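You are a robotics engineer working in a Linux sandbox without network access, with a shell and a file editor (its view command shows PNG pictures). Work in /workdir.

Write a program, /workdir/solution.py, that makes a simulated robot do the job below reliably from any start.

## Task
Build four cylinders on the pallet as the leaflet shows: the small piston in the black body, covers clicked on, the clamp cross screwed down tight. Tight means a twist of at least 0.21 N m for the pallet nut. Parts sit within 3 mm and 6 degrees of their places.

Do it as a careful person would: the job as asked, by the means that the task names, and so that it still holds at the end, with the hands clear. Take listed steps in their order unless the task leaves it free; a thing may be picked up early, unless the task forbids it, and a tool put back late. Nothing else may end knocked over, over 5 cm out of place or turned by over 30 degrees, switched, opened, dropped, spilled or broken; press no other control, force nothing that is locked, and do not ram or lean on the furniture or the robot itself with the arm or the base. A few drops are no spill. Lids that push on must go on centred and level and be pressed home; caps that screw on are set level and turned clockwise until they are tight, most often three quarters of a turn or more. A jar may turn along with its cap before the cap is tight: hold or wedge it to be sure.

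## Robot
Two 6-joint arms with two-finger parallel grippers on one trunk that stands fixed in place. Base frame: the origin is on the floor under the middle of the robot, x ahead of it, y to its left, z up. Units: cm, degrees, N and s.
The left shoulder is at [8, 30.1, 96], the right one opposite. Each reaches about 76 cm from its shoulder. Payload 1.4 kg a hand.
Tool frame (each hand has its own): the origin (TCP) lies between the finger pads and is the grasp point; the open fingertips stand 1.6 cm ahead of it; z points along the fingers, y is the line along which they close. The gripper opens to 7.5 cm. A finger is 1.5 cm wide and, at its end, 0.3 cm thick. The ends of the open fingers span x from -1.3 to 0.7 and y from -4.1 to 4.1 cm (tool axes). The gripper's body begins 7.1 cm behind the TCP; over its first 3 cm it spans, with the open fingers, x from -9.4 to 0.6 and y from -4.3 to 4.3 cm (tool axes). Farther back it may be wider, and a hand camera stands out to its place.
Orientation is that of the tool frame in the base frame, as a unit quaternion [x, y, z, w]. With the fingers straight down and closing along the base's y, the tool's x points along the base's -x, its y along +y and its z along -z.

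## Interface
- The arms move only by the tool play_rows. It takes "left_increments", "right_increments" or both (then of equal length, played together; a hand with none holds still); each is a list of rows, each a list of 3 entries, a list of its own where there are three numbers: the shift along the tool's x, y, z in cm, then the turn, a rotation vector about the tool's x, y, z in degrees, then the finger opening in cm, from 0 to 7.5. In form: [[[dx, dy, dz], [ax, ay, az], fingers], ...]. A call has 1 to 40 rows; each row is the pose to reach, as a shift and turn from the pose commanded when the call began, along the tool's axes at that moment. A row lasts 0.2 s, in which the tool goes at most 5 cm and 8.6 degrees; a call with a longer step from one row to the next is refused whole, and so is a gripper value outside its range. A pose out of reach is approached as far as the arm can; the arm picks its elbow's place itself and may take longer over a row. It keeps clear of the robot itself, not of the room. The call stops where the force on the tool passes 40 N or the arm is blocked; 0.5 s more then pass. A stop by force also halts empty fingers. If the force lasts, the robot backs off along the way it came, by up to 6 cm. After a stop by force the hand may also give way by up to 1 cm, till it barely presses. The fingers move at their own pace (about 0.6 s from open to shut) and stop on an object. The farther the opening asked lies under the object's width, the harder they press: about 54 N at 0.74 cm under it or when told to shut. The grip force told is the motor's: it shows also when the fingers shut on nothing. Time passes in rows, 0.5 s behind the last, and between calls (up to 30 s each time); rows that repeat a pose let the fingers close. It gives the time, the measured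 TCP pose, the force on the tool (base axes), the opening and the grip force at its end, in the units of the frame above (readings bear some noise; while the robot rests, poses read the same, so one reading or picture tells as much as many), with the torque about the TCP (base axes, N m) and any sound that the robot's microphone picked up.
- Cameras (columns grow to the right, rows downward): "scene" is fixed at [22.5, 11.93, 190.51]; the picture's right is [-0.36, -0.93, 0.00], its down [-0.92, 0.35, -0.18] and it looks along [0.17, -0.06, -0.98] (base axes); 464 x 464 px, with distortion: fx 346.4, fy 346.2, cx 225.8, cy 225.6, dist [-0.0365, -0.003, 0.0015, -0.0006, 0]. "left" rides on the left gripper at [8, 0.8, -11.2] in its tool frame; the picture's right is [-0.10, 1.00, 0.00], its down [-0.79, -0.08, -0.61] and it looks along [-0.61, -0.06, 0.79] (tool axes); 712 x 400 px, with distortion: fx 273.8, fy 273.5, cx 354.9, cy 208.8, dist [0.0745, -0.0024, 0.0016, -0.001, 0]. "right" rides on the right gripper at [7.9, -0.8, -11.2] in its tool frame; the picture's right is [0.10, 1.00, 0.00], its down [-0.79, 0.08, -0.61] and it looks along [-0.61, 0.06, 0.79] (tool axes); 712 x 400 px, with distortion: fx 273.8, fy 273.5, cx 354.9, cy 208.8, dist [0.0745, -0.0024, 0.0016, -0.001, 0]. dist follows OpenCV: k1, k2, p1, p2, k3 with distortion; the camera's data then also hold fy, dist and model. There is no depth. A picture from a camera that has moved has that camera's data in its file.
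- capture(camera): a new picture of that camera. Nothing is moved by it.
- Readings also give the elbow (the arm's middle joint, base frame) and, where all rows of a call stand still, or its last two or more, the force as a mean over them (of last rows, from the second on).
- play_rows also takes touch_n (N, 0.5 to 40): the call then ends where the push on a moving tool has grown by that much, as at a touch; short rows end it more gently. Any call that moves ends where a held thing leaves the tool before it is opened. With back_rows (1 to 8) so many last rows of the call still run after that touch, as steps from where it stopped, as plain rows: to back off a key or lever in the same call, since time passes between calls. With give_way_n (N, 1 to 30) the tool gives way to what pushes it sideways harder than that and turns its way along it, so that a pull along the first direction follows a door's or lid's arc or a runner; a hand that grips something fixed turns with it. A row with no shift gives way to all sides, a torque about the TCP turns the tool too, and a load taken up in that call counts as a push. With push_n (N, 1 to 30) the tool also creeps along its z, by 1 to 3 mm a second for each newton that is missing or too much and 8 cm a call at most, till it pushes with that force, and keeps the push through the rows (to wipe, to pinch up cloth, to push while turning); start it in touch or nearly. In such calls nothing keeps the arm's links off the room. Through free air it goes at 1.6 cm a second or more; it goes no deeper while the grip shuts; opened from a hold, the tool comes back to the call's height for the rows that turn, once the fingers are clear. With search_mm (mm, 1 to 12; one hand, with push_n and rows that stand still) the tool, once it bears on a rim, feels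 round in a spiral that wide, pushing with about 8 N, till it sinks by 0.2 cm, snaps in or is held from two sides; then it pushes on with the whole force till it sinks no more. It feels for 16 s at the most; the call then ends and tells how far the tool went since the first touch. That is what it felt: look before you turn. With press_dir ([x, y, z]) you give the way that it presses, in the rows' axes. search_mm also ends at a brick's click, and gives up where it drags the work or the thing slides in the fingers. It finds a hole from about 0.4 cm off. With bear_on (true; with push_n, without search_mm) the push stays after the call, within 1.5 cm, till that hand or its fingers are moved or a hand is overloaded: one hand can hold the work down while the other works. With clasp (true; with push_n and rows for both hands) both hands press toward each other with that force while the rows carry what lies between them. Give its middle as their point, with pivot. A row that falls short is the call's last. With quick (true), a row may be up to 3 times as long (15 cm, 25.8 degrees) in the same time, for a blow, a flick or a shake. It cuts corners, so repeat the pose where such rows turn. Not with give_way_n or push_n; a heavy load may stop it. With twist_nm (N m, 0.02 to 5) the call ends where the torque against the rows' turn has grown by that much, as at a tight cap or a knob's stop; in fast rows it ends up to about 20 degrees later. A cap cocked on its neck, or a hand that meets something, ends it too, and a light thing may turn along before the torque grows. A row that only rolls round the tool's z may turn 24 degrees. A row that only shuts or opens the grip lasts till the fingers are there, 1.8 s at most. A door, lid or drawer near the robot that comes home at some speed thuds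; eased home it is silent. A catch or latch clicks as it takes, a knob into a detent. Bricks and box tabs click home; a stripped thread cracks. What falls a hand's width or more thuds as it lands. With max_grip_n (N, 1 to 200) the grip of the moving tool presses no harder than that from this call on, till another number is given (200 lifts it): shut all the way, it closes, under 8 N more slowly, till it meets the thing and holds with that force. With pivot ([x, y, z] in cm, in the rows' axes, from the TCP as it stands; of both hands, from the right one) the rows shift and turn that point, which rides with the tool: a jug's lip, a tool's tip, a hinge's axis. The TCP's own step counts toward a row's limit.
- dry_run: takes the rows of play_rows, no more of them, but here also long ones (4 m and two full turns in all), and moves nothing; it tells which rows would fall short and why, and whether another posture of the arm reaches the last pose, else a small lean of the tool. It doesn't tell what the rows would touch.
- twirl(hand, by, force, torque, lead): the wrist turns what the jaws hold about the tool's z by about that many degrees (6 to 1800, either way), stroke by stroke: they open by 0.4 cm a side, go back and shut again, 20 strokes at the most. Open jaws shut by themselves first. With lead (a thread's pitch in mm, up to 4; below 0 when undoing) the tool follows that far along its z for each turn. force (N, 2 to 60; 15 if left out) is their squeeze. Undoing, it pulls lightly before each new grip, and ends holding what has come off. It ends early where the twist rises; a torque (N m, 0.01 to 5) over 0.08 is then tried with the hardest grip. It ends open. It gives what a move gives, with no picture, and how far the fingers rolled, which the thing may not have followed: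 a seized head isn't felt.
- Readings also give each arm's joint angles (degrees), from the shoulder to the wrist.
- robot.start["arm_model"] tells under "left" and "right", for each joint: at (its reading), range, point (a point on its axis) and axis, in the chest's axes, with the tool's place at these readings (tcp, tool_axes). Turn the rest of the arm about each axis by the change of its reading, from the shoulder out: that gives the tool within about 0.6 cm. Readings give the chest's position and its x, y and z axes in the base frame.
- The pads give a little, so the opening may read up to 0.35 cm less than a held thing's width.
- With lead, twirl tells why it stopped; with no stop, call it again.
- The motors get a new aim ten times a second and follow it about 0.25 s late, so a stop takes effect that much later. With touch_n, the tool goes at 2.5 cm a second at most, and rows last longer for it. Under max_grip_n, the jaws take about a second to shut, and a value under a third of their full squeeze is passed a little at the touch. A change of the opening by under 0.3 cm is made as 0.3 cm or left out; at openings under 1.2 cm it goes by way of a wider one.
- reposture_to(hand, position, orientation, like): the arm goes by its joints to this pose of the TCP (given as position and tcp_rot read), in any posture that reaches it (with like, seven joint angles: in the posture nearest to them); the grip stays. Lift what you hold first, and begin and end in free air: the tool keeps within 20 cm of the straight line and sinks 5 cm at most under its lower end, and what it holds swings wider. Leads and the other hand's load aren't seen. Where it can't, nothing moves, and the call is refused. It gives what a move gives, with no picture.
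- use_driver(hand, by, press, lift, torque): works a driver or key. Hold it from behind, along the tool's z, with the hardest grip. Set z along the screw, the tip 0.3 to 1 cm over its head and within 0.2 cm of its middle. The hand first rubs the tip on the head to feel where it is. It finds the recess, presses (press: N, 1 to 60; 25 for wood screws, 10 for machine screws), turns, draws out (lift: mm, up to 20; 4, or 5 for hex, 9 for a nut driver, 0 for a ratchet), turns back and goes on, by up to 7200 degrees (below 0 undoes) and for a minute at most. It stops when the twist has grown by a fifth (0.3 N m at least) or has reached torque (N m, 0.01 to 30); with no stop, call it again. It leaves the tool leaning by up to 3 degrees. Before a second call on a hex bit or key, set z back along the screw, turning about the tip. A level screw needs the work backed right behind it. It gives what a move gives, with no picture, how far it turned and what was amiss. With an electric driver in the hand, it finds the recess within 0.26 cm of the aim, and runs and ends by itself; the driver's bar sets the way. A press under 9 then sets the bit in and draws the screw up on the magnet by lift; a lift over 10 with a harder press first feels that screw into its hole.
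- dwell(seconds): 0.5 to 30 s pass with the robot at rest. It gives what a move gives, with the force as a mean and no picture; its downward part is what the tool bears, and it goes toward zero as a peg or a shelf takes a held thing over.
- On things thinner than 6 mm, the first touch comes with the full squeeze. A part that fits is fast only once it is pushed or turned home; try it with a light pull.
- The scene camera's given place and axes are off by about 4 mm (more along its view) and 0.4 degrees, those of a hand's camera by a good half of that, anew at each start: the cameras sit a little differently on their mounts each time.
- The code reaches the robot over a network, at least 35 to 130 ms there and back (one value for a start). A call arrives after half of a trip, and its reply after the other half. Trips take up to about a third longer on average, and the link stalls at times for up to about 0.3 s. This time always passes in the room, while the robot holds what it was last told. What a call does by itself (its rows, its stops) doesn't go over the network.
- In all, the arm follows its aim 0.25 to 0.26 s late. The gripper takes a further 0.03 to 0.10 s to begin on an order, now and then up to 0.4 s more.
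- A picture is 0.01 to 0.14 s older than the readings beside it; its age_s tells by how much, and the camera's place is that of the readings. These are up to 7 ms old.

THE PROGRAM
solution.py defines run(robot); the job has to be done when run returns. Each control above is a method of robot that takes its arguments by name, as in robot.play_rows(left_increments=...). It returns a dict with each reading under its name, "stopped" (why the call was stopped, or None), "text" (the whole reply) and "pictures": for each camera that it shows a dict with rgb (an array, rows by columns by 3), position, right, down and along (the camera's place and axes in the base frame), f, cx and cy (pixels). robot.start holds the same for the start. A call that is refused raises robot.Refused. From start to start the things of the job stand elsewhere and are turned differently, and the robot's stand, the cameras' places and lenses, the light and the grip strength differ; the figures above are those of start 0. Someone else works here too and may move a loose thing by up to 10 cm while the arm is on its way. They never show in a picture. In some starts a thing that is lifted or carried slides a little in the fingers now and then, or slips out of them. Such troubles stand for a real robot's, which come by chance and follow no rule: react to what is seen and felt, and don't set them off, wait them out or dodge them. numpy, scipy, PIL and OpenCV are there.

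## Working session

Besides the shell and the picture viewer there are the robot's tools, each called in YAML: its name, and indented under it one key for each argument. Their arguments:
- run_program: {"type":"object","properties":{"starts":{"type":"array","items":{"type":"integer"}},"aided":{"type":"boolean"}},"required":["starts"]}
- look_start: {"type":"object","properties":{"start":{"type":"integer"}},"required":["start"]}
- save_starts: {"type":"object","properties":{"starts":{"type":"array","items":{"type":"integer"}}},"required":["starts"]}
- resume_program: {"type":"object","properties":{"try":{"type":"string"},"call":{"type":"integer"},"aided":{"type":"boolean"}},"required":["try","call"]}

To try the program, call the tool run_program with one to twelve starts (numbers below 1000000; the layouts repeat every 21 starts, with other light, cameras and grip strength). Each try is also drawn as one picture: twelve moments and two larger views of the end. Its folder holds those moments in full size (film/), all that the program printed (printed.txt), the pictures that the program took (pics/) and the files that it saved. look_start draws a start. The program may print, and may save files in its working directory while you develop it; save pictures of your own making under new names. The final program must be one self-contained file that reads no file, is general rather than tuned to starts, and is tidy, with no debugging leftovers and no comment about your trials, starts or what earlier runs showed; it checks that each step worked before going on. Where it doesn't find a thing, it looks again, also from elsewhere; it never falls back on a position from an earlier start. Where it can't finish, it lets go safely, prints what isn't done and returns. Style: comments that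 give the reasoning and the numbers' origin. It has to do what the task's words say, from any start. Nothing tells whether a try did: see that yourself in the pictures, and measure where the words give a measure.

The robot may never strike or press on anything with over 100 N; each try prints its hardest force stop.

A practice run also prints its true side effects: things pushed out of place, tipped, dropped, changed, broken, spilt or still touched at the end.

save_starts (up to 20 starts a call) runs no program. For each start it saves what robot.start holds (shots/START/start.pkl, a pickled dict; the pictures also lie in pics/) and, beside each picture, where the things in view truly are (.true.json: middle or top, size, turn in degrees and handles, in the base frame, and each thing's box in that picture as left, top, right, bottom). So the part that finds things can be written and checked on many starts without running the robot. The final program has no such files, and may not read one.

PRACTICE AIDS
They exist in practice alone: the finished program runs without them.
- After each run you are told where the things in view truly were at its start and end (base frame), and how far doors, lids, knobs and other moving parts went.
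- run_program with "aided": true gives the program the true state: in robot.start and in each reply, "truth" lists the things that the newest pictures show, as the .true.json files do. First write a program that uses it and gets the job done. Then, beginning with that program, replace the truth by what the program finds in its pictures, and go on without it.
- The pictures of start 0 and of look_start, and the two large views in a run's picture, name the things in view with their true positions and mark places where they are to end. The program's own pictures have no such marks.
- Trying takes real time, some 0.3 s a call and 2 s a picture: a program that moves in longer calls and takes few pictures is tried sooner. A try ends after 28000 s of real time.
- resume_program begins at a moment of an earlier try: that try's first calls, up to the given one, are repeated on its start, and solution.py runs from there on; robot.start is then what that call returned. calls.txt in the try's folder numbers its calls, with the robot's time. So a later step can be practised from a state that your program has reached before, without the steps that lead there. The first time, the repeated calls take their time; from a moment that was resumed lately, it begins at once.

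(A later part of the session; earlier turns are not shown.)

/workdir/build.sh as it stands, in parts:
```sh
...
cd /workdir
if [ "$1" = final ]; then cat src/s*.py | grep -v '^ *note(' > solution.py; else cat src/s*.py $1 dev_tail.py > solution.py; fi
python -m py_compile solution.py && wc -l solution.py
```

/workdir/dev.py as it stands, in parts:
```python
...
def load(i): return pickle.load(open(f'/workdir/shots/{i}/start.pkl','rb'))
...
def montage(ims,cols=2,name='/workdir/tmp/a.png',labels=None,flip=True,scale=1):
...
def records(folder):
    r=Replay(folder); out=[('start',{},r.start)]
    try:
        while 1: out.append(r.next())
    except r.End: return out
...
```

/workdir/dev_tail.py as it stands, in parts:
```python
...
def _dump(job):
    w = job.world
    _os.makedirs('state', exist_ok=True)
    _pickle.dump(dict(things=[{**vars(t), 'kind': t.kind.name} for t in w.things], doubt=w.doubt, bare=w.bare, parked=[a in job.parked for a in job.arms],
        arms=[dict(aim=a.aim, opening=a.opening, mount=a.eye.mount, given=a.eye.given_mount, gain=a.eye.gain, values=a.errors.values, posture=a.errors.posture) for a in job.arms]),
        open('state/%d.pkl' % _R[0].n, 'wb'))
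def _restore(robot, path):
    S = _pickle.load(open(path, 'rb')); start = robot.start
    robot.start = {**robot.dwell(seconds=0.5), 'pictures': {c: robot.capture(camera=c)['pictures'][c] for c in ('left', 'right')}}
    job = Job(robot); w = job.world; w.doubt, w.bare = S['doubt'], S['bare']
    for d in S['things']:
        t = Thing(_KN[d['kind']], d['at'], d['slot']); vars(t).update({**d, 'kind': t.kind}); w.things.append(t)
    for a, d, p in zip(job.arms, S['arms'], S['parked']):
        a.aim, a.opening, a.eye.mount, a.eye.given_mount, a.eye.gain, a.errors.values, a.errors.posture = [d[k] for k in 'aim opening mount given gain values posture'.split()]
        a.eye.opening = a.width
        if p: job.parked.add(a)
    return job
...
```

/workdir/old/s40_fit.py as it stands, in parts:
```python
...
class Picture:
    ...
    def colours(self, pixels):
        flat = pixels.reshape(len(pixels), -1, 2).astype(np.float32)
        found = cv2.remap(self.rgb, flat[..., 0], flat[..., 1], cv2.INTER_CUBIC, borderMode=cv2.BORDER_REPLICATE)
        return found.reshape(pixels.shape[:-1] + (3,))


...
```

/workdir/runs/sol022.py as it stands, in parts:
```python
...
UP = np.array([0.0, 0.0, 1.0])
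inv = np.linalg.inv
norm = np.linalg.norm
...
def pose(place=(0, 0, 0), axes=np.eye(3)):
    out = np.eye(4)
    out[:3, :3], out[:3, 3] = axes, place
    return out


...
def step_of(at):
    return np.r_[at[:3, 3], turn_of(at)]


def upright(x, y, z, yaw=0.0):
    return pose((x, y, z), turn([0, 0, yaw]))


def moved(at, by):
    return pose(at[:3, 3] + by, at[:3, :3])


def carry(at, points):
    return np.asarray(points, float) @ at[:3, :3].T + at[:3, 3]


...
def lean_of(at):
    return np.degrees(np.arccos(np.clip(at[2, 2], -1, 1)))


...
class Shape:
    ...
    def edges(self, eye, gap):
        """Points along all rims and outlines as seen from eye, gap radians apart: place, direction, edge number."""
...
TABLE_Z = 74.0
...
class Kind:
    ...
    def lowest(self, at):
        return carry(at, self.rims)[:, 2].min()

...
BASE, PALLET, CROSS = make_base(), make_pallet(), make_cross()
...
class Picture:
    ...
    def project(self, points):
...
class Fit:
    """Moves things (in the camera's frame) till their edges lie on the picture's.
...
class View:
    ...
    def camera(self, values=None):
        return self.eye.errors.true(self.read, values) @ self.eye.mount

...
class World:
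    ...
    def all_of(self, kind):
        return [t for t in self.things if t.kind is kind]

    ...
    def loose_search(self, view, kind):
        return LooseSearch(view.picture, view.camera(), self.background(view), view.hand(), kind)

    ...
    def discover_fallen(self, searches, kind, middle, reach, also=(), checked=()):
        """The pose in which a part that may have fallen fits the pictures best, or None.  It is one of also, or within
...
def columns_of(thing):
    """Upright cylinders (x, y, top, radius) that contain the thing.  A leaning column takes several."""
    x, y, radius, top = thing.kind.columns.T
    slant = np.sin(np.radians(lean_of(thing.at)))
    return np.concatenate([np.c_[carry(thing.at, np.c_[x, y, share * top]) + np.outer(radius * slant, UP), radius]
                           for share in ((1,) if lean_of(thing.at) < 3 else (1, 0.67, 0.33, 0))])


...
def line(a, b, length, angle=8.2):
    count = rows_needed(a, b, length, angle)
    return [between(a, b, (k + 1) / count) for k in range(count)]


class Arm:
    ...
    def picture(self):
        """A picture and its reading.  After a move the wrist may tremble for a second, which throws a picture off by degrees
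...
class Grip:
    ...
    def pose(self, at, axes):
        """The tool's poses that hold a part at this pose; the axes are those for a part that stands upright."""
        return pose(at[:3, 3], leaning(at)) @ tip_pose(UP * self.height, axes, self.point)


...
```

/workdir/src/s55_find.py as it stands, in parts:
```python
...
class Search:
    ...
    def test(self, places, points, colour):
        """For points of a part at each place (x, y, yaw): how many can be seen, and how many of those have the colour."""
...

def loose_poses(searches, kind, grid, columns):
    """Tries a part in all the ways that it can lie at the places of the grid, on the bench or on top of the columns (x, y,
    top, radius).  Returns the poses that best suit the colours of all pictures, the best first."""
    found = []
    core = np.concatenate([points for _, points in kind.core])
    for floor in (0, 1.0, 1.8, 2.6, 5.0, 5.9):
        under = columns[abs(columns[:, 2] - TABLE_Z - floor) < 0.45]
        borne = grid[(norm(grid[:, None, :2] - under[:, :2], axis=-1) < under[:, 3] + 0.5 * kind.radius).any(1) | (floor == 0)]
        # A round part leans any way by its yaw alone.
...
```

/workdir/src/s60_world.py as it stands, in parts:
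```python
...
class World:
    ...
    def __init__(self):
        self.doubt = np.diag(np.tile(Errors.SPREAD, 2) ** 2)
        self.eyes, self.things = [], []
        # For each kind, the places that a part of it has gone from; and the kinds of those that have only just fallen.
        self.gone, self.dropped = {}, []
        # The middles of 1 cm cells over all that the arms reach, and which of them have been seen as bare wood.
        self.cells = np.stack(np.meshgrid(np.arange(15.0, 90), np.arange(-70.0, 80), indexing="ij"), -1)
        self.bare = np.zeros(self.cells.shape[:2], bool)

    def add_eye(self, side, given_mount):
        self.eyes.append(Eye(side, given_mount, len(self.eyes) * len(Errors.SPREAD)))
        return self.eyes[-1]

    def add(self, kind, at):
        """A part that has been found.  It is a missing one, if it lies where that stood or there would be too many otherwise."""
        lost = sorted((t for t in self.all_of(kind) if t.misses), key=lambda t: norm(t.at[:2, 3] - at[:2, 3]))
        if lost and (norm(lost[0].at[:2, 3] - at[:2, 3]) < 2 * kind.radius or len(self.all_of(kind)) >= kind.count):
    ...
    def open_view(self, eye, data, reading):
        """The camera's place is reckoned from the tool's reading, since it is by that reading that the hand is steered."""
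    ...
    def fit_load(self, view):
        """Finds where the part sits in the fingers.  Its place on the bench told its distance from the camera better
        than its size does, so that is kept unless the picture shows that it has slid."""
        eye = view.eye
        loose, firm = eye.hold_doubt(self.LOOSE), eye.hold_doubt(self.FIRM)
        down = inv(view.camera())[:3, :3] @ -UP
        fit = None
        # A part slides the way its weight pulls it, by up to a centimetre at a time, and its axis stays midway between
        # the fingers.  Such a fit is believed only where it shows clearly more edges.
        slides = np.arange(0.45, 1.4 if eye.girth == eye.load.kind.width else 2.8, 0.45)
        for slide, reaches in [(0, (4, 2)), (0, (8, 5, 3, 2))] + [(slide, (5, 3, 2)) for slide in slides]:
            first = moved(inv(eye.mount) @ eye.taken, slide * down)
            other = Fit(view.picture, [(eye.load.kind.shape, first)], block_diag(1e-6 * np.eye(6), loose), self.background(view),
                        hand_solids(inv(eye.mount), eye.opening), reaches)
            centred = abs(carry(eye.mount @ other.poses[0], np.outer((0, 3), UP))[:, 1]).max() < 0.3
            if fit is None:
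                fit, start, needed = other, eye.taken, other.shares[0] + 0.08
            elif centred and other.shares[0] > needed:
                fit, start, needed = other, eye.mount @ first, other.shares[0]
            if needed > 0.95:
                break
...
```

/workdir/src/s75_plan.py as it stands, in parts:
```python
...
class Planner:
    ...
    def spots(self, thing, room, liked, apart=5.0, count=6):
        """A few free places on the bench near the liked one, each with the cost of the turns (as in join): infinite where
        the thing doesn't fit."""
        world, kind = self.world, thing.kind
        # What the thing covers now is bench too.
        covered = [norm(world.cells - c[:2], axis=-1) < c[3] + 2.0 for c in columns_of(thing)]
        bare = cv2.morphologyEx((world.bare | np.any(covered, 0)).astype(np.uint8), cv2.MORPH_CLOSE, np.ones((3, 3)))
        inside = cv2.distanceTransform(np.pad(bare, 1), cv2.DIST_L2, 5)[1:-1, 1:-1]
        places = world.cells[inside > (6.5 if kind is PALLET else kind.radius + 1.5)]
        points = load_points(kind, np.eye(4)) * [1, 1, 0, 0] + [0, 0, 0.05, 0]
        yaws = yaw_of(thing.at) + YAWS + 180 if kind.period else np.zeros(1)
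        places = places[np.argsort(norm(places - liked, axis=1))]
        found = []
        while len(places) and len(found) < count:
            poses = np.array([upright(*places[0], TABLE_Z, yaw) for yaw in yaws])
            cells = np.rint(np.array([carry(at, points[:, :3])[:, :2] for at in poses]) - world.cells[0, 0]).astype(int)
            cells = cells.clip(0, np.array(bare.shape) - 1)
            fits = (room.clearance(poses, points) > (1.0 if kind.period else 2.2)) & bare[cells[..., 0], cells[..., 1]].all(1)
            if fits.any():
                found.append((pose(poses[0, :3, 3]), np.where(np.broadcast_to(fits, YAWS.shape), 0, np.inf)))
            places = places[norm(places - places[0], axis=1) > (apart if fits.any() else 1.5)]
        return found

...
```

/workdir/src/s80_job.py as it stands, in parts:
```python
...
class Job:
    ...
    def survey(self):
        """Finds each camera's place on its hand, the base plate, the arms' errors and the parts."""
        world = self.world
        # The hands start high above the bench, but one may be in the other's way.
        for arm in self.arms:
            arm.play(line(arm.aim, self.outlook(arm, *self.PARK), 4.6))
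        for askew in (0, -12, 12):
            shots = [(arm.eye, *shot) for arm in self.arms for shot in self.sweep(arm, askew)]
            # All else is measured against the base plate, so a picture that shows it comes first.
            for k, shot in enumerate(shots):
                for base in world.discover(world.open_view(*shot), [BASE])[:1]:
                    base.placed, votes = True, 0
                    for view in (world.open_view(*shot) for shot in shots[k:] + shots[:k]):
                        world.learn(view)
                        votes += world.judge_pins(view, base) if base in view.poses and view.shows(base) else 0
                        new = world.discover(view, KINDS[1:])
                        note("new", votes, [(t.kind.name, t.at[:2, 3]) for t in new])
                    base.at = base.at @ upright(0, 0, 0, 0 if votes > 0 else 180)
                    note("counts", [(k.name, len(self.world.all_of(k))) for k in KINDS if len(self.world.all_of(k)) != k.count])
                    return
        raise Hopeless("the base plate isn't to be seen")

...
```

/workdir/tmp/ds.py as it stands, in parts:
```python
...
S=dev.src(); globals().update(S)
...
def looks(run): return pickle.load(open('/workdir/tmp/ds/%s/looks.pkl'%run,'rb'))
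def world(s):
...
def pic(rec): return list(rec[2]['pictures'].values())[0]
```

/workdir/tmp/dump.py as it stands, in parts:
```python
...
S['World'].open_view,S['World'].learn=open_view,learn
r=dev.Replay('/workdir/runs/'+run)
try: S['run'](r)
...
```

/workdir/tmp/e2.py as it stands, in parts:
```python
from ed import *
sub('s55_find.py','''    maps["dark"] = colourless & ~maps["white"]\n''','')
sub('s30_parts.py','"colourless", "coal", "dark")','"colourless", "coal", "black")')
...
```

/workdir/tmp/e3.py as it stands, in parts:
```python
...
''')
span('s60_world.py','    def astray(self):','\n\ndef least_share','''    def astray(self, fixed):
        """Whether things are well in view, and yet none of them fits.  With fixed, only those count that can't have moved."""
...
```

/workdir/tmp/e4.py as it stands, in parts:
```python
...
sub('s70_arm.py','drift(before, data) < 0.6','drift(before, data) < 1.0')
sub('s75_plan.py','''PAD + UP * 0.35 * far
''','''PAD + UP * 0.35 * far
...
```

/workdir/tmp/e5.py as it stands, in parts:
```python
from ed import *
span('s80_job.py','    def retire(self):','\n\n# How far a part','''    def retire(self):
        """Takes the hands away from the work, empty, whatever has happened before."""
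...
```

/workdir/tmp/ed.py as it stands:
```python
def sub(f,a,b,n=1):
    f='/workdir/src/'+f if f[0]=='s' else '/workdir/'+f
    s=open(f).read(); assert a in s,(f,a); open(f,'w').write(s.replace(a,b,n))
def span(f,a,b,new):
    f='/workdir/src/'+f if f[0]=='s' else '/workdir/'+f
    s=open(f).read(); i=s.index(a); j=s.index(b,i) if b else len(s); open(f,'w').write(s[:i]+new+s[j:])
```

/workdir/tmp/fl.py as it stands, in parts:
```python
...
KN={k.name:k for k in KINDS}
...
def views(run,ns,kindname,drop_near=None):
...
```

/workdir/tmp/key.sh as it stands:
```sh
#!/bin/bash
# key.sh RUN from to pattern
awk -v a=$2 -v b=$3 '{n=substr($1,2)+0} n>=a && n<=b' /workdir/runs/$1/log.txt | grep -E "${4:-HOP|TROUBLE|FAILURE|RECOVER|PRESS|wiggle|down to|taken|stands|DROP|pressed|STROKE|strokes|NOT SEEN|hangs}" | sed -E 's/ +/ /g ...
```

View /workdir/tmp/a.png

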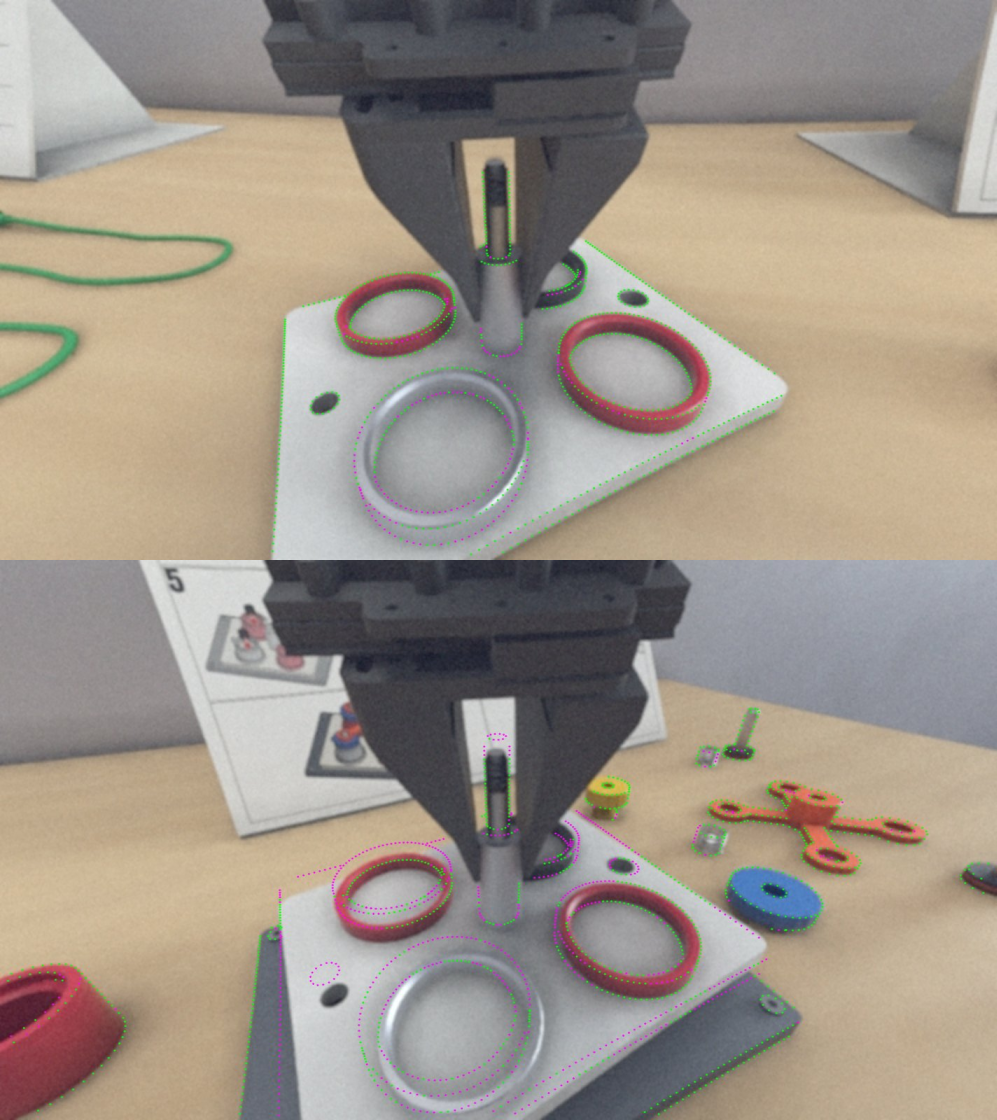

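```bash
cd /workdir && cat tmp/pc3.py; sed -n 70,120p dev.py; (for s in 61 63; do python tmp/dump.py 022_start$s /workdir/runs/sol022.py 2>&1 | tail -1; done &  for s in 64 67 62; do python tmp/dump.py 022_start$s /workdir/runs/sol022.py 2>&1 | tail -1; done; wait)
```

```text
from pc import *
for i in map(int,sys.argv[1:]):
    w,V,kind,place=get(i); LS=[w.loose_search(v,kind) for v in V]
    for ss,reach in [([s],18) for s in LS]+[(LS,5)]:
        t0=time.time(); print(i,len(ss),end='')
        at=w.discover_fallen(ss,kind,place,reach)
        print('',None if at is None else (carry(at,UP*kind.height/2),'lean %3.0f'%lean_of(at),'yaw %.0f'%np.degrees(np.arctan2(at[1,2],at[0,2])),'low %.1f'%kind.lowest(at)),'%.0fs'%(time.time()-t0))
    class End(BaseException): pass
    def __init__(s,folder,upto=10**9):
        s.f=open(folder+'/rec.pkl','rb'); s.n=0; s.t=0; s.upto=upto; s.start=s.next()[2]
    def next(s):
        try: name,kw,rep=pickle.load(s.f)
        except EOFError: raise s.End()
        for p in rep.get('pictures',{}).values(): p['rgb']=cv2.imdecode(p['rgb'],1)
        return name,kw,rep
    def __getattr__(s,name):
        def call(**kw):
            s.n+=1
            if s.n>s.upto: raise s.End()
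            n,k,rep=s.next()
            if n!=name: print('replay diverges at',s.n,name,n); raise s.End()
            if 'refused' in rep: raise s.Refused(rep['refused'])
            s.t=rep.get('t',s.t); return rep
        return call
def records(folder):
    r=Replay(folder); out=[('start',{},r.start)]
    try:
        while 1: out.append(r.next())
    except r.End: return out
def looks(folder,ns,cols=2,crop=None,scale=.5,name='/workdir/tmp/a.png'):
    ims=[cv2.imread('%s/look/%04d.jpg'%(folder,n))[:,:,::-1] for n in ns]
    if crop: ims=[i[crop[0]:crop[1],crop[2]:crop[3]] for i in ims]
    montage([cv2.resize(i,None,fx=scale,fy=scale,interpolation=cv2.INTER_AREA if scale<1 else cv2.INTER_CUBIC) for i in ims],cols,name,ns,flip=False)
def scatter(panels,cols,xl,yl,size=220,name='/workdir/tmp/a.png'):
    ims=[]
    for title,X,Y,C in panels:
        im=np.full((size,size,3),255,np.uint8); f=lambda x,y:(int((x-xl[0])/(xl[1]-xl[0])*(size-1)),int((yl[1]-y)/(yl[1]-yl[0])*(size-1)))
        for y in np.arange(np.ceil(yl[0]*2)/2,yl[1],.5): cv2.line(im,f(xl[0],y),f(xl[1],y),(200,200,200) if y else (0,0,0))
        cv2.line(im,f(0,yl[0]),f(0,yl[1]),(0,0,0)); cv2.rectangle(im,(0,0),(size-1,size-1),(0,0,0))
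        for x,y,c in zip(X,Y,C): cv2.circle(im,f(x,y),1,[(220,0,0),(0,150,0),(0,0,255)][c],-1)
        cv2.putText(im,title,(4,14),0,.45,(0,0,0)); ims.append(im)
    montage(ims,cols,name,flip=False)
022_start64 69
022_start67 124
022_start61 231
022_start62 104
Still running in the background as job /tmp/bash_jobs.1000/51c56b38f398 (pid 10305).
```

```bash
cd /workdir && cat tmp/pc.py; ls tmp/ds | tr '\n' ' '; ls tmp/*.py | tr '\n' ' '; cat tmp/fl2.py | head -30
```

```text
from fl import *
def note(*a): print('   ',*[round(float(x),2) if isinstance(x,(float,np.floating)) else x for x in a],end='')
S['note']=note
PC=[('019_start42',(214,217,220),'small piston',(45.3,-1.8)),('019_start44',(252,254,256),'small piston',(56.3,-18.9)),('019_start31',(294,297,300),'small piston',(55.3,-10.5)),
('019_start45',(261,263,265),'small piston',(51.4,-9.6)),('019_start46',(306,),'large piston',(35.7,-16.6)),('019_start46',(261,264,267),'large piston',(50,-7)),
('019_start43',(506,509,512),'large piston',(38,-2)),('019_start43',(566,568,570),'large piston',(35,22)),('019_start43',(636,638,640),'small piston',(45,10.5)),
('019_start43',(748,750,752),'spring',(43.3,3.3))]
def get(i):
    run,ns,name,place=PC[i]
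    L=[l['n'] for l in pickle.load(open(f'/workdir/tmp/ds/{run}/looks.pkl','rb'))]
    k=L.index(ns[0]); ns=L[k:k+len(ns)]
    w,V=views(run,ns,name,np.array(place)); return w,V,KN[name],np.array(place)
if __name__=='__main__':
  ims=[];lab=[]
  for i in range(len(PC)):
    w,V,kind,place=get(i)
    for v in V:
        u=v.picture.project(carry(inv(v.camera()),np.array([*place,75.5]))).astype(int)
        s=w.loose_search(v,kind); im=(255*(v.picture.raw/255.)**.7).astype(np.uint8)
        for c in cv2.findContours(s.maps['new'].astype(np.uint8),cv2.RETR_LIST,cv2.CHAIN_APPROX_NONE)[0]: im[c[::2,0,1],c[::2,0,0]]=(0,255,0)
        im=np.pad(im,((100,100),(100,100),(0,0)))[u[1]+55:u[1]+145,u[0]+55:u[0]+145]
        if im.size: ims.append(cv2.resize(im,(180,180),interpolation=cv2.INTER_CUBIC)); lab.append(i)
  dev.montage(ims,7,labels=lab)
012_start0 012_start1 012_start2 012_start3 012_start4 012_start6 012_start7 012_start8 014_start1 014_start10 014_start11 014_start12 014_start13 014_start15 014_start2 014_start6 014_start8 014_start9 017_start13 017_start28 017_start31 017_start34 019_start31 019_start42 019_start43 019_start44 019_start45 019_start46 022_start61 022_start62 022_start63 022_start64 022_start67 tmp/a1.py tmp/age.py tmp/age2.py tmp/age3.py tmp/age4.py tmp/b1.py tmp/b2.py tmp/b3.py tmp/b4.py tmp/ba.py tmp/c1.py tmp/c2.py tmp/c3.py tmp/c4.py tmp/c5.py tmp/c6.py tmp/cnt.py tmp/crop.py tmp/d1.py tmp/dr.py tmp/ds.py tmp/dump.py tmp/e1.py tmp/e2.py tmp/e3.py tmp/e4.py tmp/e5.py tmp/e6.py tmp/e7.py tmp/e8.py tmp/e9.py tmp/ed.py tmp/ev.py tmp/ex.py tmp/ex_base.py tmp/ex_cam.py tmp/ex_drop.py tmp/ex_ins.py tmp/ex_short.py tmp/f1.py tmp/fake.py tmp/fl.py tmp/fl2.py tmp/fl3.py tmp/fl4.py tmp/k1.py tmp/lag.py tmp/lint.py tmp/m1.py tmp/m2.py tmp/pc.py tmp/pc2.py tmp/pc3.py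 tmp/pc4.py tmp/pc5.py tmp/pins.py tmp/pm.py tmp/pr.py tmp/press.py tmp/q1.py tmp/replay.py tmp/servo.py tmp/servo2.py tmp/sp1.py tmp/sp2.py tmp/sv.py tmp/sv2.py tmp/sv3.py tmp/t1.py tmp/t2.py tmp/t3.py tmp/t4.py tmp/x1.py tmp/x2.py from fl import *
def note(*a): print('   ',*[round(x,2) if isinstance(x,float) else x for x in a],end='')
S['note']=note
for i,(run,ns,name,place) in enumerate(CASES):
    if len(sys.argv)>1 and str(i) not in sys.argv[1:]: continue
    w,V=views(run,ns,name,np.array(place)); kind=KN[name]
    LS=[w.loose_search(v,kind) for v in V]
    for ss,reach in ((LS[:1],18),(LS,5)):
        t0=time.time(); print(i,name,len(ss),end='')
        at=w.discover_fallen(ss,kind,place,reach)
        print('',None if at is None else (carry(at,UP*1.6),'lean %3.0f'%lean_of(at),'low %.1f'%kind.lowest(at)),'%.0fs'%(time.time()-t0))
```

```bash
cd /workdir && sed -n 1,30p tmp/fl.py | cut -c1-260; cat tmp/ds.py | cut -c1-220
```

```text
import sys,pickle,time; sys.path.insert(0,'/workdir')
import dev,numpy as np
S=dev.src(); globals().update({k:v for k,v in S.items() if not k.startswith('__')})
np.set_printoptions(suppress=True, linewidth=200, precision=2)
KN={k.name:k for k in KINDS}
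_c={}
def reading_of(R,n,l):
    nm=('left','right')[l['eye']]
    while R[n][0]=='capture': n-=1
    r=R[n][2]; return pose(np.array(r[nm+'_position'],float),Rotation.from_quat(r[nm+'_tcp_rot']).as_matrix())
def views(run,ns,kindname,drop_near=None):
    if run not in _c: _c.clear(); _c[run]=(dev.records('/workdir/runs/'+run),{l['n']:l for l in pickle.load(open(f'/workdir/tmp/ds/{run}/looks.pkl','rb'))})
    R,L=_c[run]; w=World(); out=[]
    import glob; F=sorted(glob.glob(f'/workdir/runs/{run}/state/*.pkl'),key=lambda f:int(f.split('/')[-1][:-4])); w.bare=pickle.load(open(F[0],'rb'))['bare']
    st=L[ns[0]]['after']
    for d in st['things']:
        if d['kind']==kindname and not d['placed'] and drop_near is not None and norm(d['at'][:2,3]-drop_near)<4: continue
        t=Thing(KN[d['kind']],d['at'],d['slot']); vars(t).update({**d,'kind':t.kind}); w.things.append(t)
    for n in ns:
        l=L[n]; e=l['after']['eyes'][l['eye']]; eye=Eye((1,-1)[l['eye']],e['given_mount'],0); eye.mount,eye.gain,eye.opening=e['mount'],e['gain'],e['opening']
        eye.errors.values,eye.errors.posture=e['values'],e['posture']
        out.append(View(Picture(list(R[n][2]['pictures'].values())[0],e['gain']),eye,l.get('read') if 'read' in l else reading_of(R,n,l)))
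    return w,out
CASES=[('017_start28',(144,146),'red body',(48,8.5)),('017_start28',(102,104),'black body',(55,3.5)),
('017_start34',(206,208),'silver body',(44.7,10.9)),('017_start34',(101,103),'black body',(60.7,3.5)),('017_start34',(183,185),'red body',(42.8,-.9)),
('017_start31',(196,198),'red body',(39.7,32.9)),('017_start31',(258,260),'black body',(37.7,-8.6)),('017_start31',(308,310),'black body',(40.6,26.4)),('017_start31',(421,423),'red body',(38.1,15.2)),
('017_start13',(92,94),'black body',(41.2,-1.3)),('017_start13',(102,104),'black body',(49,2.1)),('017_start13',(125,127),'black body',(59.6,7.1)),('017_start13',(149,151),'black body',(43,23.2)),
('017_start13',(192,194),'black body',(47.4,7.3)),('017_start13',(289,291),'silver body',(45.7,28))]
if __name__=='__main__':
  ims=[]
import sys,pickle,copy; sys.path.insert(0,'/workdir')
import dev,numpy as np
np.set_printoptions(suppress=True,precision=2,linewidth=200)
S=dev.src(); globals().update(S)
KN={k.name:k for k in KINDS}
TN={'pallet':'cylinder pallet','red body':'cylinder body','black body':'cylinder body','silver body':'cylinder body','large piston':'large piston','small piston':'small piston','spring':'return spring','cover':'cylinder 
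HT={'pallet':8.1,'red body':3.2,'black body':3.2,'silver body':3.2,'large piston':4.6,'small piston':4.6,'spring':1.6,'cover':1.4,'clamp cross':2.2,'nut':2.6}
def looks(run): return pickle.load(open('/workdir/tmp/ds/%s/looks.pkl'%run,'rb'))
def world(s):
    w=World(); w.doubt=s['doubt'].copy()
    for d in s['things']:
        t=Thing(KN[d['kind']],d['at'],d['slot']); vars(t).update({**d,'kind':t.kind}); w.things.append(t)
    for side,e in zip((1,-1),s['eyes']):
        eye=w.add_eye(side,e['given_mount'])
        for k in 'mount gain opening hold taken'.split(): setattr(eye,k,e[k])
        eye.load=None if e['load'] is None else w.things[e['load']]; eye.errors.values=e['values'].copy(); eye.errors.posture=e['posture']
    return w
def truth_of(T,kind,near):
    c=[t for t in T if t['name']==TN[kind]]
    if not c: return None
    t=min(c,key=lambda t:norm(np.array(t['centre'])-near))
    return t if norm(np.array(t['centre'])-near)<3 else None
def pic(rec): return list(rec[2]['pictures'].values())[0]
```

```bash
cd /workdir/tmp && cat > hl.py <<'E'
from ds import *
import time
S['note']=lambda *a: None
runs=sys.argv[1:]
for run in runs:
    try: R=dev.records('/workdir/runs/'+run)
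    except FileNotFoundError: print(run,'gone'); continue
    last=-99
    for l in looks(run):
        e=l['before']['eyes'][l['eye']]
        if e['load'] is None or 'read' not in l: continue
        sh=l['shares'].get(e['load'])
        if not sh or sh[0]>0.7: continue
        if l['n']-last<12: last=l['n']; continue
        last=l['n']
        w=world(l['before']); eye=w.eyes[l['eye']]; eye.girth=eye.load.kind.width
        v=w.open_view(eye,pic(R[l['n']]),l['read']); t0=time.time(); old=eye.taken
        w.fit_load(v)
        print(run,l['n'],eye.load.kind.name,'old %.2f/%d'%sh,'new %.2f'%v.shares[eye.load],step_of(inv(old)@eye.hold),'%.1fs'%(time.time()-t0))
E
cat > e1.py <<'E'
from ed import *
span('s60_world.py','''        # A part slides the way its weight''','''            other = Fit(view.picture, [(eye.load.kind.shape, first)]''','''        # A part slides the way its weight pulls it, by up to a centimetre at a time, and may turn meanwhile; its axis
        # stays midway between the fingers.  Such a fit is believed only where it shows clearly more edges.
        slides = np.arange(0, 1.4 if eye.girth == eye.load.kind.width else 2.8, 0.45)
        yaws = (0, 5, -5, 10, -10, 15, -15, 20, -20) if eye.load.kind.period else (0,)
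        guesses = [(slide, yaw, (8, 5, 3, 2)) for yaw in yaws for slide in slides]
        for slide, yaw, reaches in [(0, 0, (4, 2))] + guesses:
            if yaw and needed > 0.8:
                break
            first = moved(inv(eye.mount) @ eye.taken @ upright(0, 0, 0, yaw), slide * down)
''')
E
python e1.py; python hl.py 022_start61 022_start62 022_start63 022_start64 022_start67 019_start43 019_start44 019_start45 019_start46 019_start42 019_start31 017_start34 017_start13 2>&1 | tail -40
```

```text
022_start61 55 pallet old 0.42/756 new 0.89 [ 0.03  0.04 -0.91  0.44 -0.32  5.73] 0.7s
022_start61 304 black body old 0.68/62 new 0.68 [-0.01  0.02  0.    0.08  0.03 -0.  ] 0.2s
022_start61 334 silver body old 0.68/55 new 0.68 [-0.08  0.07  0.02  0.29  0.35  0.  ] 0.2s
022_start61 367 red body old 0.69/88 new 0.69 [ 0.01 -0.01  0.03 -0.26  0.11  0.  ] 0.2s
022_start61 433 large piston old 0.69/10 new 0.69 [ 0.01 -0.   -0.02 -0.02 -0.61 -0.  ] 0.1s
022_start61 455 large piston old 0.64/76 new 0.64 [-0.01  0.01  0.01  0.01  0.03 -0.  ] 0.1s
022_start61 515 large piston old 0.68/83 new 0.68 [ 0.    0.02  0.02  0.23 -0.06 -0.  ] 0.2s
022_start61 572 spring old 0.66/14 new 0.66 [ 0.01  0.    0.    0.04 -0.03  0.  ] 0.1s
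022_start62 100 black body old 0.62/62 new 0.62 [-0.    0.01 -0.01  0.28  0.38 -0.  ] 0.2s
022_start62 252 large piston old 0.66/76 new 0.66 [-0.11 -0.17  0.11 -1.    0.57  0.  ] 0.2s
022_start62 279 large piston old 0.68/76 new 0.68 [ 0.01  0.01  0.    0.14 -0.06 -0.  ] 0.2s
022_start62 394 spring old 0.61/15 new 0.61 [-0.   -0.    0.    0.25 -0.15  0.  ] 0.1s
022_start63 80 red body old 0.69/85 new 0.69 [-0.07  0.03 -0.01  0.43  0.93 -0.  ] 0.1s
022_start63 136 black body old 0.68/76 new 0.68 [-0.05 -0.01  0.01  0.02  0.11 -0.  ] 0.2s
022_start63 286 large piston old 0.60/20 new 0.60 [ 0.02  0.02  0.    0.13 -0.18 -0.  ] 0.1s
022_start63 472 small piston old 0.69/19 new 0.91 [ 0.18 -0.04 -0.98  0.11  0.77 -0.03] 0.1s
022_start67 112 black body old 0.63/50 new 0.63 [ 0.02  0.    0.    0.39  0.49 -0.  ] 0.2s
022_start67 410 spring old 0.46/18 new 0.46 [-0.   -0.    0.   -0.05  0.07  0.  ] 0.1s
019_start43 607 large piston old 0.60/77 new 0.60 [-0.01 -0.02 -0.07 -0.06  0.01 -0.  ] 0.2s
019_start43 722 large piston old 0.62/75 new 0.62 [ 0.02 -0.02  0.04 -0.04 -0.11 -0.  ] 0.2s
019_start43 860 spring old 0.51/10 new 0.52 [-0.01 -0.03 -0.71 -0.22  0.05 -0.  ] 0.1s
019_start43 891 spring old 0.39/21 new 0.42 [-0. -0.  0.  0.  0.  0.] 0.1s
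019_start43 935 cover old 0.51/84 new 0.51 [ 0. -0.  0.  0. -0. -0.] 0.2s
019_start44 87 red body old 0.68/87 new 0.68 [ 0.01 -0.    0.03  0.25  0.08  0.  ] 0.2s
019_start46 99 red body old 0.58/78 new 0.58 [ 0.01  0.01  0.01 -0.03 -0.08 -0.  ] 0.1s
019_start46 211 large piston old 0.68/77 new 0.68 [ 0.    0.03 -0.    0.19 -0.08 -0.  ] 0.2s
019_start46 230 large piston old 0.69/66 new 0.69 [ 0.    0.02  0.01  0.19 -0.07  0.  ] 0.2s
019_start42 92 red body old 0.66/87 new 0.66 [-0.04  0.02 -0.02  0.44  0.92 -0.  ] 0.1s
019_start42 184 large piston old 0.70/76 new 0.70 [-0.02  0.01  0.05  0.01  0.07  0.  ] 0.2s
017_start13 246 red body old 0.70/84 new 0.70 [-0.04  0.03 -0.01  0.31  0.64  0.  ] 0.1s
```

```bash
cd /workdir/tmp && cat > e1.py <<'E'
from ed import *
sub('s60_world.py','''        yaws = (0, 5, -5, 10, -10, 15, -15, 20, -20) if eye.load.kind.period else (0,)
        guesses = [(slide, yaw, (8, 5, 3, 2)) for yaw in yaws for slide in slides]
        for slide, yaw, reaches in [(0, 0, (4, 2))] + guesses:
''','''        yaws = sorted(range(-20, 21, 4), key=abs) if eye.load.kind.period else (0,)
        guesses = [(slide, yaw, (5, 3, 2) if slide else (8, 5, 3, 2)) for yaw in yaws for slide in slides]
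        for slide, yaw, reaches in [(0, 0, (4, 2))] + guesses:
''')
E
python e1.py; python hl.py 022_start61 022_start63 | grep -v "body"; sed -i "s|r=dev.Replay('/workdir/runs/'+run)|r=dev.Replay('/workdir/runs/'+run,*map(int,sys.argv[3:]))|" dump.py; cd /workdir; python tmp/dump.py 022_start66 /workdir/runs/sol022.py 246 & python tmp/dump.py 022_start65 /workdir/runs/sol022.py 365; wait; tmp/key.sh 022_start66 187 246 "loose|FALLEN" | grep -v hold; ls runs/022_start66/look | awk '$1>"0186" && $1<"0247"' | tr '\n' ' '
```

```text
022_start61 55 pallet old 0.42/756 new 0.89 [ 0.03  0.04 -0.91  0.45 -0.32  5.74] 1.3s
022_start61 433 large piston old 0.69/10 new 0.69 [ 0.01 -0.   -0.02 -0.02 -0.61 -0.  ] 0.1s
022_start61 455 large piston old 0.64/76 new 0.64 [-0.01  0.01  0.01  0.01  0.03 -0.  ] 0.1s
022_start61 515 large piston old 0.68/83 new 0.68 [ 0.    0.02  0.02  0.23 -0.06 -0.  ] 0.1s
022_start61 572 spring old 0.66/14 new 0.66 [ 0.01  0.    0.    0.04 -0.03  0.  ] 0.1s
022_start63 286 large piston old 0.60/20 new 0.60 [ 0.02  0.02  0.    0.13 -0.18 -0.  ] 0.1s
022_start63 472 small piston old 0.69/19 new 0.69 [ 0.01 -0.01 -0.02  0.08 -1.15 -0.  ] 0.1s
022_start65 77
022_start66 69
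[190 197] loose 2 .9583333333333334 24.0 1.0
[190 197] FALLEN? small piston [54.35 -.19 75.38] lean 27
[202 219] loose 1 .6610169491525423 23.6 3.5
[202 219] FALLEN? small piston [52.2 -3.11 79.8] lean 79
[212 239] loose 2 .6875 16.0 .75
[212 239] FALLEN? small piston [58.49 1.32 76.1] lean 114
[227 268] loose 17 .8333333333333334 24.0 1.5
[227 268] FALLEN? small piston [57.27 -3.79 74.09] lean 15
[233 278] loose 1 .6818181818181818 22.0 .5
[233 278] FALLEN? small piston [50.41 -1.45 76.19] lean 1
[239 290] loose 1 .6818181818181818 22.0 .5
[239 290] FALLEN? small piston [50.41 -1.45 76.19] lean 1
0190.jpg 0193.jpg 0196.jpg 0199.jpg 0202.jpg 0204.jpg 0206.jpg 0208.jpg 0212.jpg 0215.jpg 0218.jpg 0220.jpg 0222.jpg 0224.jpg 0227.jpg 0229.jpg 0231.jpg 0233.jpg 0235.jpg 0237.jpg 0239.jpg 0241.jpg 0243.jpg 0245.jpg 
```

```bash
cd /workdir/tmp && cat > pc6.py <<'E'
from fl import *
def note(*a): print('   ',*[round(float(x),2) if isinstance(x,(float,np.floating)) else x for x in a],end='')
S['note']=note
# run, looks, kind, place, seat (parent kind, near, heights)
PC=[('022_start66',(190,193,196,199),'small piston',(50.4,-1.45),('black body',(.4,))),
('022_start66',(233,235,237,239),'small piston',(50.4,-1.45),('black body',(.4,))),
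('022_start63',(106,108,110,112),'black body',(60.2,22.7),None),
('022_start63',(216,218,220,222),'large piston',(55,15.1),None),
('022_start63',(236,238,240,242),'large piston',(55,12),None),
('022_start64',(251,253,255,257),'small piston',(48.5,-7.5),None),
('022_start67',(363,365,367,369),'spring',(53,10),None),
('022_start65',(350,354,358,362),'spring',(55,-6),None),
('022_start62',(344,347,350,353),'large piston',(47.7,3.4),('red body',(.4,))),
('022_start62',(445,447,449,451),'spring',(51.5,4.8),None),
]
def get(i):
    run,ns,name,place,seat=PC[i]
    L=[l['n'] for l in pickle.load(open(f'/workdir/tmp/ds/{run}/looks.pkl','rb'))]
    k=L.index(ns[0]); ns=L[k:k+len(ns)]
    w,V=views(run,ns,name,np.array(place)); also=[]
    if seat:
        p=min(w.all_of(KN[seat[0]]),key=lambda t:norm(t.at[:2,3]-place)); also=[p.at@pose(UP*h) for h in seat[1]]
    return w,V,KN[name],np.array(place),also
if __name__=='__main__':
  if sys.argv[1]=='pic':
    ims=[];lab=[]
    for i in map(int,sys.argv[2:]):
        w,V,kind,place,also=get(i)
        for v in V:
            u=v.picture.project(carry(inv(v.camera()),np.array([*place,77]))).astype(int)
            s=w.loose_search(v,kind); im=(255*(v.picture.raw/255.)**.7).astype(np.uint8)
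            for c in cv2.findContours(s.maps['new'].astype(np.uint8),cv2.RETR_LIST,cv2.CHAIN_APPROX_NONE)[0]: im[c[::3,0,1],c[::3,0,0]]=(0,255,0)
            im=np.pad(im,((100,100),(100,100),(0,0)))[u[1]+35:u[1]+165,u[0]+35:u[0]+165]
            ims.append(cv2.resize(im,(260,260),interpolation=cv2.INTER_CUBIC)); lab.append(i)
    dev.montage(ims,4,labels=lab)
  else:
    for i in map(int,sys.argv[1:]):
        w,V,kind,place,also=get(i); LS=[w.loose_search(v,kind) for v in V]
        for ss,reach in [(LS[:1],18),(LS[1:],5)]:
            t0=time.time(); print(i,kind.name,len(ss),end='')
            at=w.discover_fallen(ss,kind,place,reach,also)
            print('',None if at is None else (carry(at,UP*kind.height/2),'lean %3.0f'%lean_of(at),'low %.1f'%kind.lowest(at)),'%.0fs'%(time.time()-t0))
E
python pc6.py pic 0 5 7 3
```

```text
(no output)
```

View /workdir/tmp/a.png

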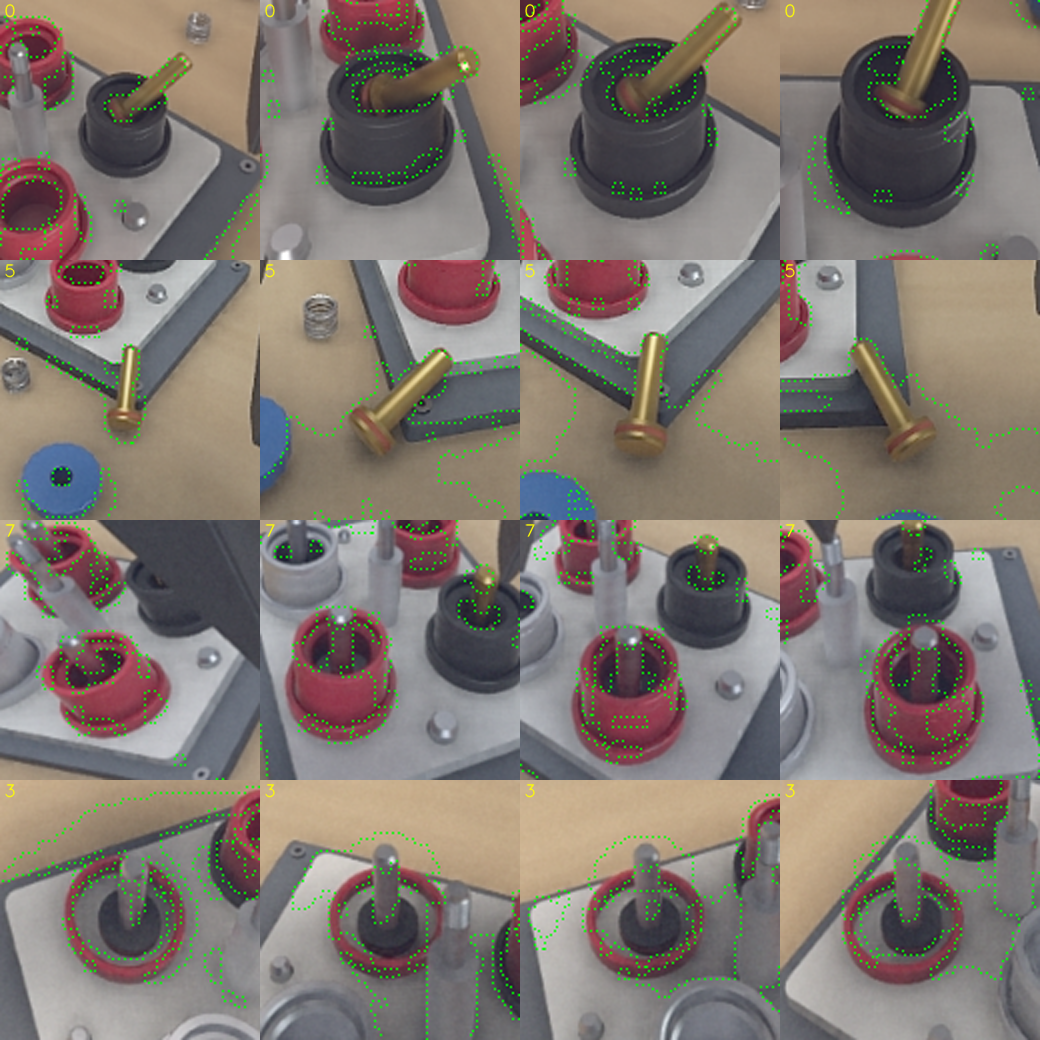

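```bash
cd /workdir && tmp/key.sh 022_start63 553 760 "FORCED|FAILURE|DROPPED|FALLEN |RECOVER|NOT SEEN|TROUBLE|HOP|stands|down to|surprise [0-9][0-9]" 125 | head -30
```

```text
[553 692] HOP small piston [35.04 -29.92] right cost .0 tilt 20 yaw 0 Grip lean 0 to 0 [43. -30. 74.] False
[567 708] down to 0 [0. .1 -.02]
[570 711] HOP small piston [42.99 -29.95] right cost .0 tilt 20 yaw 0 Grip lean 0 to 0 [35. -30. 74.] False
[585 728] down to 0 [.03 -.1 -.04]
[588 731] HOP small piston [35.03 -30.08] right cost .0 tilt 20 yaw 0 Grip lean 0 to 0 [43. -30. 74.] False
[601 747] down to 0 [.04 .02 .02]
[604 750] HOP small piston [43.02 -30.01] right cost .0 tilt 20 yaw 0 Grip lean 0 to 0 [37. -30. 74.] False
[617 765] down to 0 [.01 -.05 .03]
[620 768] HOP small piston [36.96 -29.98] right cost .0 tilt 20 yaw 0 Grip lean 0 to 0 [43. -30. 74.] False
[636 786] down to 0 [-.01 .01 0.]
[639 788] HOP small piston [42.99 -29.95] right cost .0 tilt 20 yaw 0 Grip lean 0 to 0 [35. -30. 74.] False
[654 805] down to 0 [-.03 .05 -0.]
[657 808] HOP small piston [34.99 -30.01] right cost .0 tilt 20 yaw 0 Grip lean 0 to 0 [41. -36. 74.] False
[670 824] down to 0 [-.01 -0. .02]
[673 826] HOP small piston [41. -36.06] right cost .0 tilt 20 yaw -10 Grip lean 0 to 0 [36. -41. 74.] False
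[686 841] down to 0 [-.03 -.02 -.03]
```

```bash
cd /workdir && ls runs/022_start63/state | tr '\n' ' '; ls runs/022_start63/look | awk '$1>"0676" && $1<"0692"' | tr '\n' ' '; python - <<'E'
import pickle,glob,cv2,numpy as np
ims=[]
for f in ['022_start63/state/43','022_start63/state/298']+[sorted(glob.glob('runs/%s/state/*'%r),key=lambda f:int(f.split('/')[-1][:-4]))[-1][5:-4] for r in ('022_start61','020_start47','020_start53','020_start58')]:
    b=pickle.load(open('runs/%s.pkl'%f,'rb'))['bare'].astype(np.uint8)*200
    im=cv2.cvtColor(cv2.resize(b[::-1,::-1],None,fx=3,fy=3,interpolation=cv2.INTER_NEAREST),cv2.COLOR_GRAY2BGR)
    for y in (-40,0,40): cv2.line(im,(int((79.5-y)*3),0),(int((79.5-y)*3),225),(0,0,255))
    cv2.circle(im,(int((79.5+41)*3),int((89.5-36)*3)),4,(0,255,0)); ims.append(im)
top=np.vstack([np.hstack(ims[:3]),np.hstack(ims[3:])])
a=[cv2.resize(cv2.imread(f),(675,380)) for f in sorted(glob.glob('runs/022_start63/look/068*.jpg'))[-2:]]
cv2.imwrite('tmp/a.png',np.vstack([top,np.hstack(a)]))
E
```

```text
145.pkl 166.pkl 189.pkl 298.pkl 43.pkl 69.pkl 92.pkl 0678.jpg 0681.jpg 0683.jpg 0689.jpg 0691.jpg 
```

View /workdir/tmp/a.png

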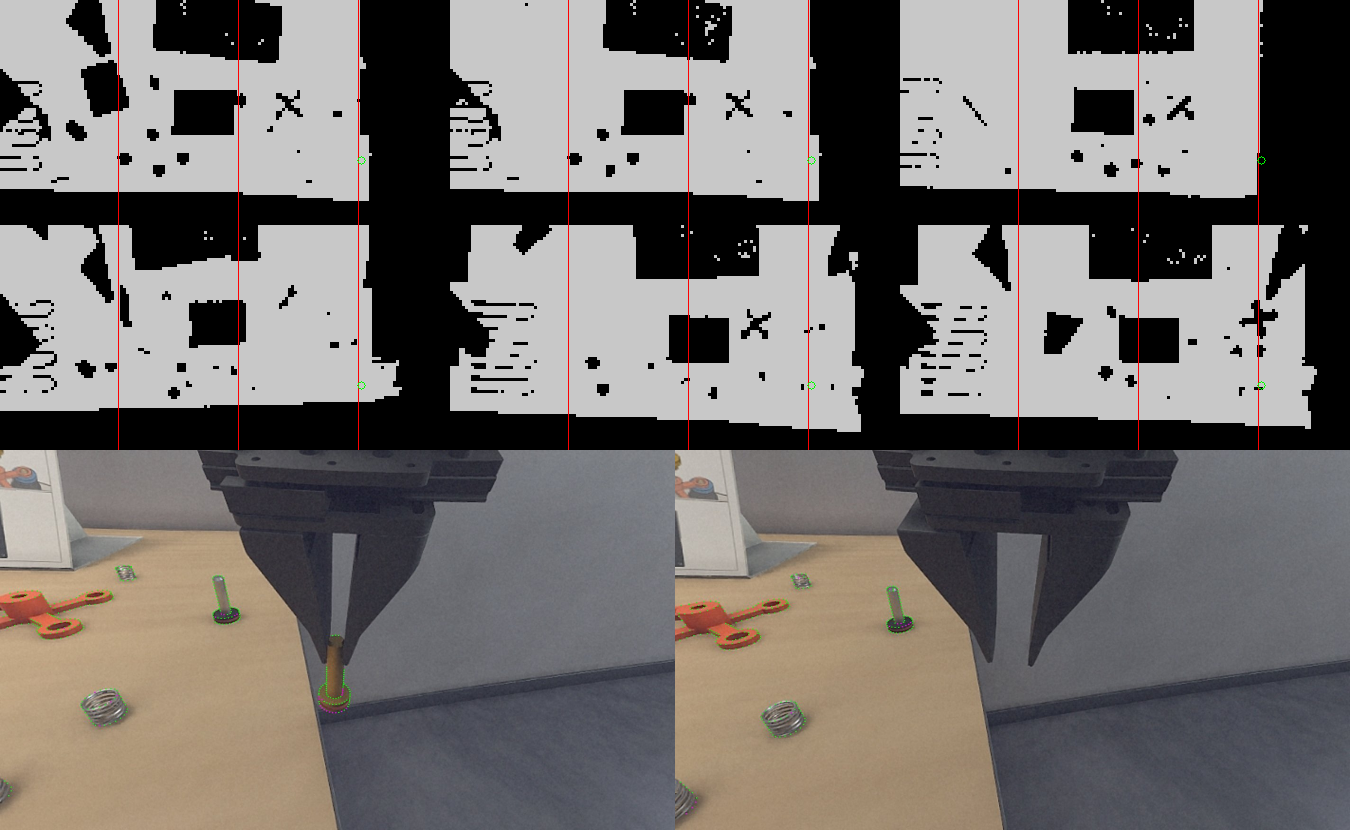

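```bash
cd /workdir/tmp && cat > e1.py <<'E'
from ed import *
# 5 hull
sub('s60_world.py','''        self.bare = np.zeros(self.cells.shape[:2], bool)
''','''        self.bare = np.zeros(self.cells.shape[:2], bool)
        self.safe = self.bare.copy()

    def mark_safe(self):
        """Seen from outside, the bench's wooden side passes for more of its top.  So nothing is put down except between
        places where things have stood."""
        sides = ConvexHull(np.concatenate([columns_of(t)[:, :2] for t in self.things])).equations
        self.safe = (self.cells @ sides[:, :2].T + sides[:, 2] < 0).all(-1)
''')
sub('s75_plan.py','places = world.cells[inside > (6.5 if kind is PALLET else kind.radius + 1.5)]','places = world.cells[world.safe & (inside > (6.5 if kind is PALLET else kind.radius + 1.5))]')
sub('s80_job.py','''0 if votes > 0 else 180)
''','''0 if votes > 0 else 180)
                    world.mark_safe()
''')
sub('dev_tail.py',"bare=w.bare, parked","bare=w.bare, safe=w.safe, parked")
sub('dev_tail.py',"    for a, d, p in zip(job.arms, S['arms']","    w.mark_safe(); w.safe = S.get('safe', w.safe)\n    for a, d, p in zip(job.arms, S['arms']")
# 1 colours after the fit
sub('s55_find.py','''def loose_poses(''','''def colour_counts(searches, kind, places, rest):
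    """For each group of points inside a part that rests like this at each of the places: their number, how many of them
    the pictures show, how many of those have the right colour, and the share that should.  All of the part should be new."""
    core = np.concatenate([points for _, points in kind.core])
    for colour, points, least in [(*group, 0.6) for group in kind.core] + [("new", core, 0.3)]:
        yield len(points), *np.sum([search.test(places, carry(rest, points), colour) for search in searches], 0), least


def has_colours(searches, kind, at):
    """Whether what shows of a part at this pose has its colours.  A fit may have strayed onto the edges of another thing."""
    counts = list(colour_counts(searches, kind, np.zeros((1, 3)), moved(at, -UP * TABLE_Z)))
    note("colours", [(int(s[0]), int(r[0])) for n, s, r, _ in counts])
    return all(right >= least * seen or seen < 0.25 * count for count, seen, right, least in counts) and counts[-1][1] >= 0.25 * counts[-1][0]


def loose_poses(''')
E
sed -n '/^def loose_poses/,/^class LooseFit/p' ../src/s55_find.py | head -5; python e1.py
```

```text
def loose_poses(searches, kind, grid, columns):
    """Tries a part in all the ways that it can lie at the places of the grid, on the bench or on top of the columns (x, y,
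    top, radius).  Returns the poses that best suit the colours of all pictures, the best first."""
    found = []
    core = np.concatenate([points for _, points in kind.core])
```

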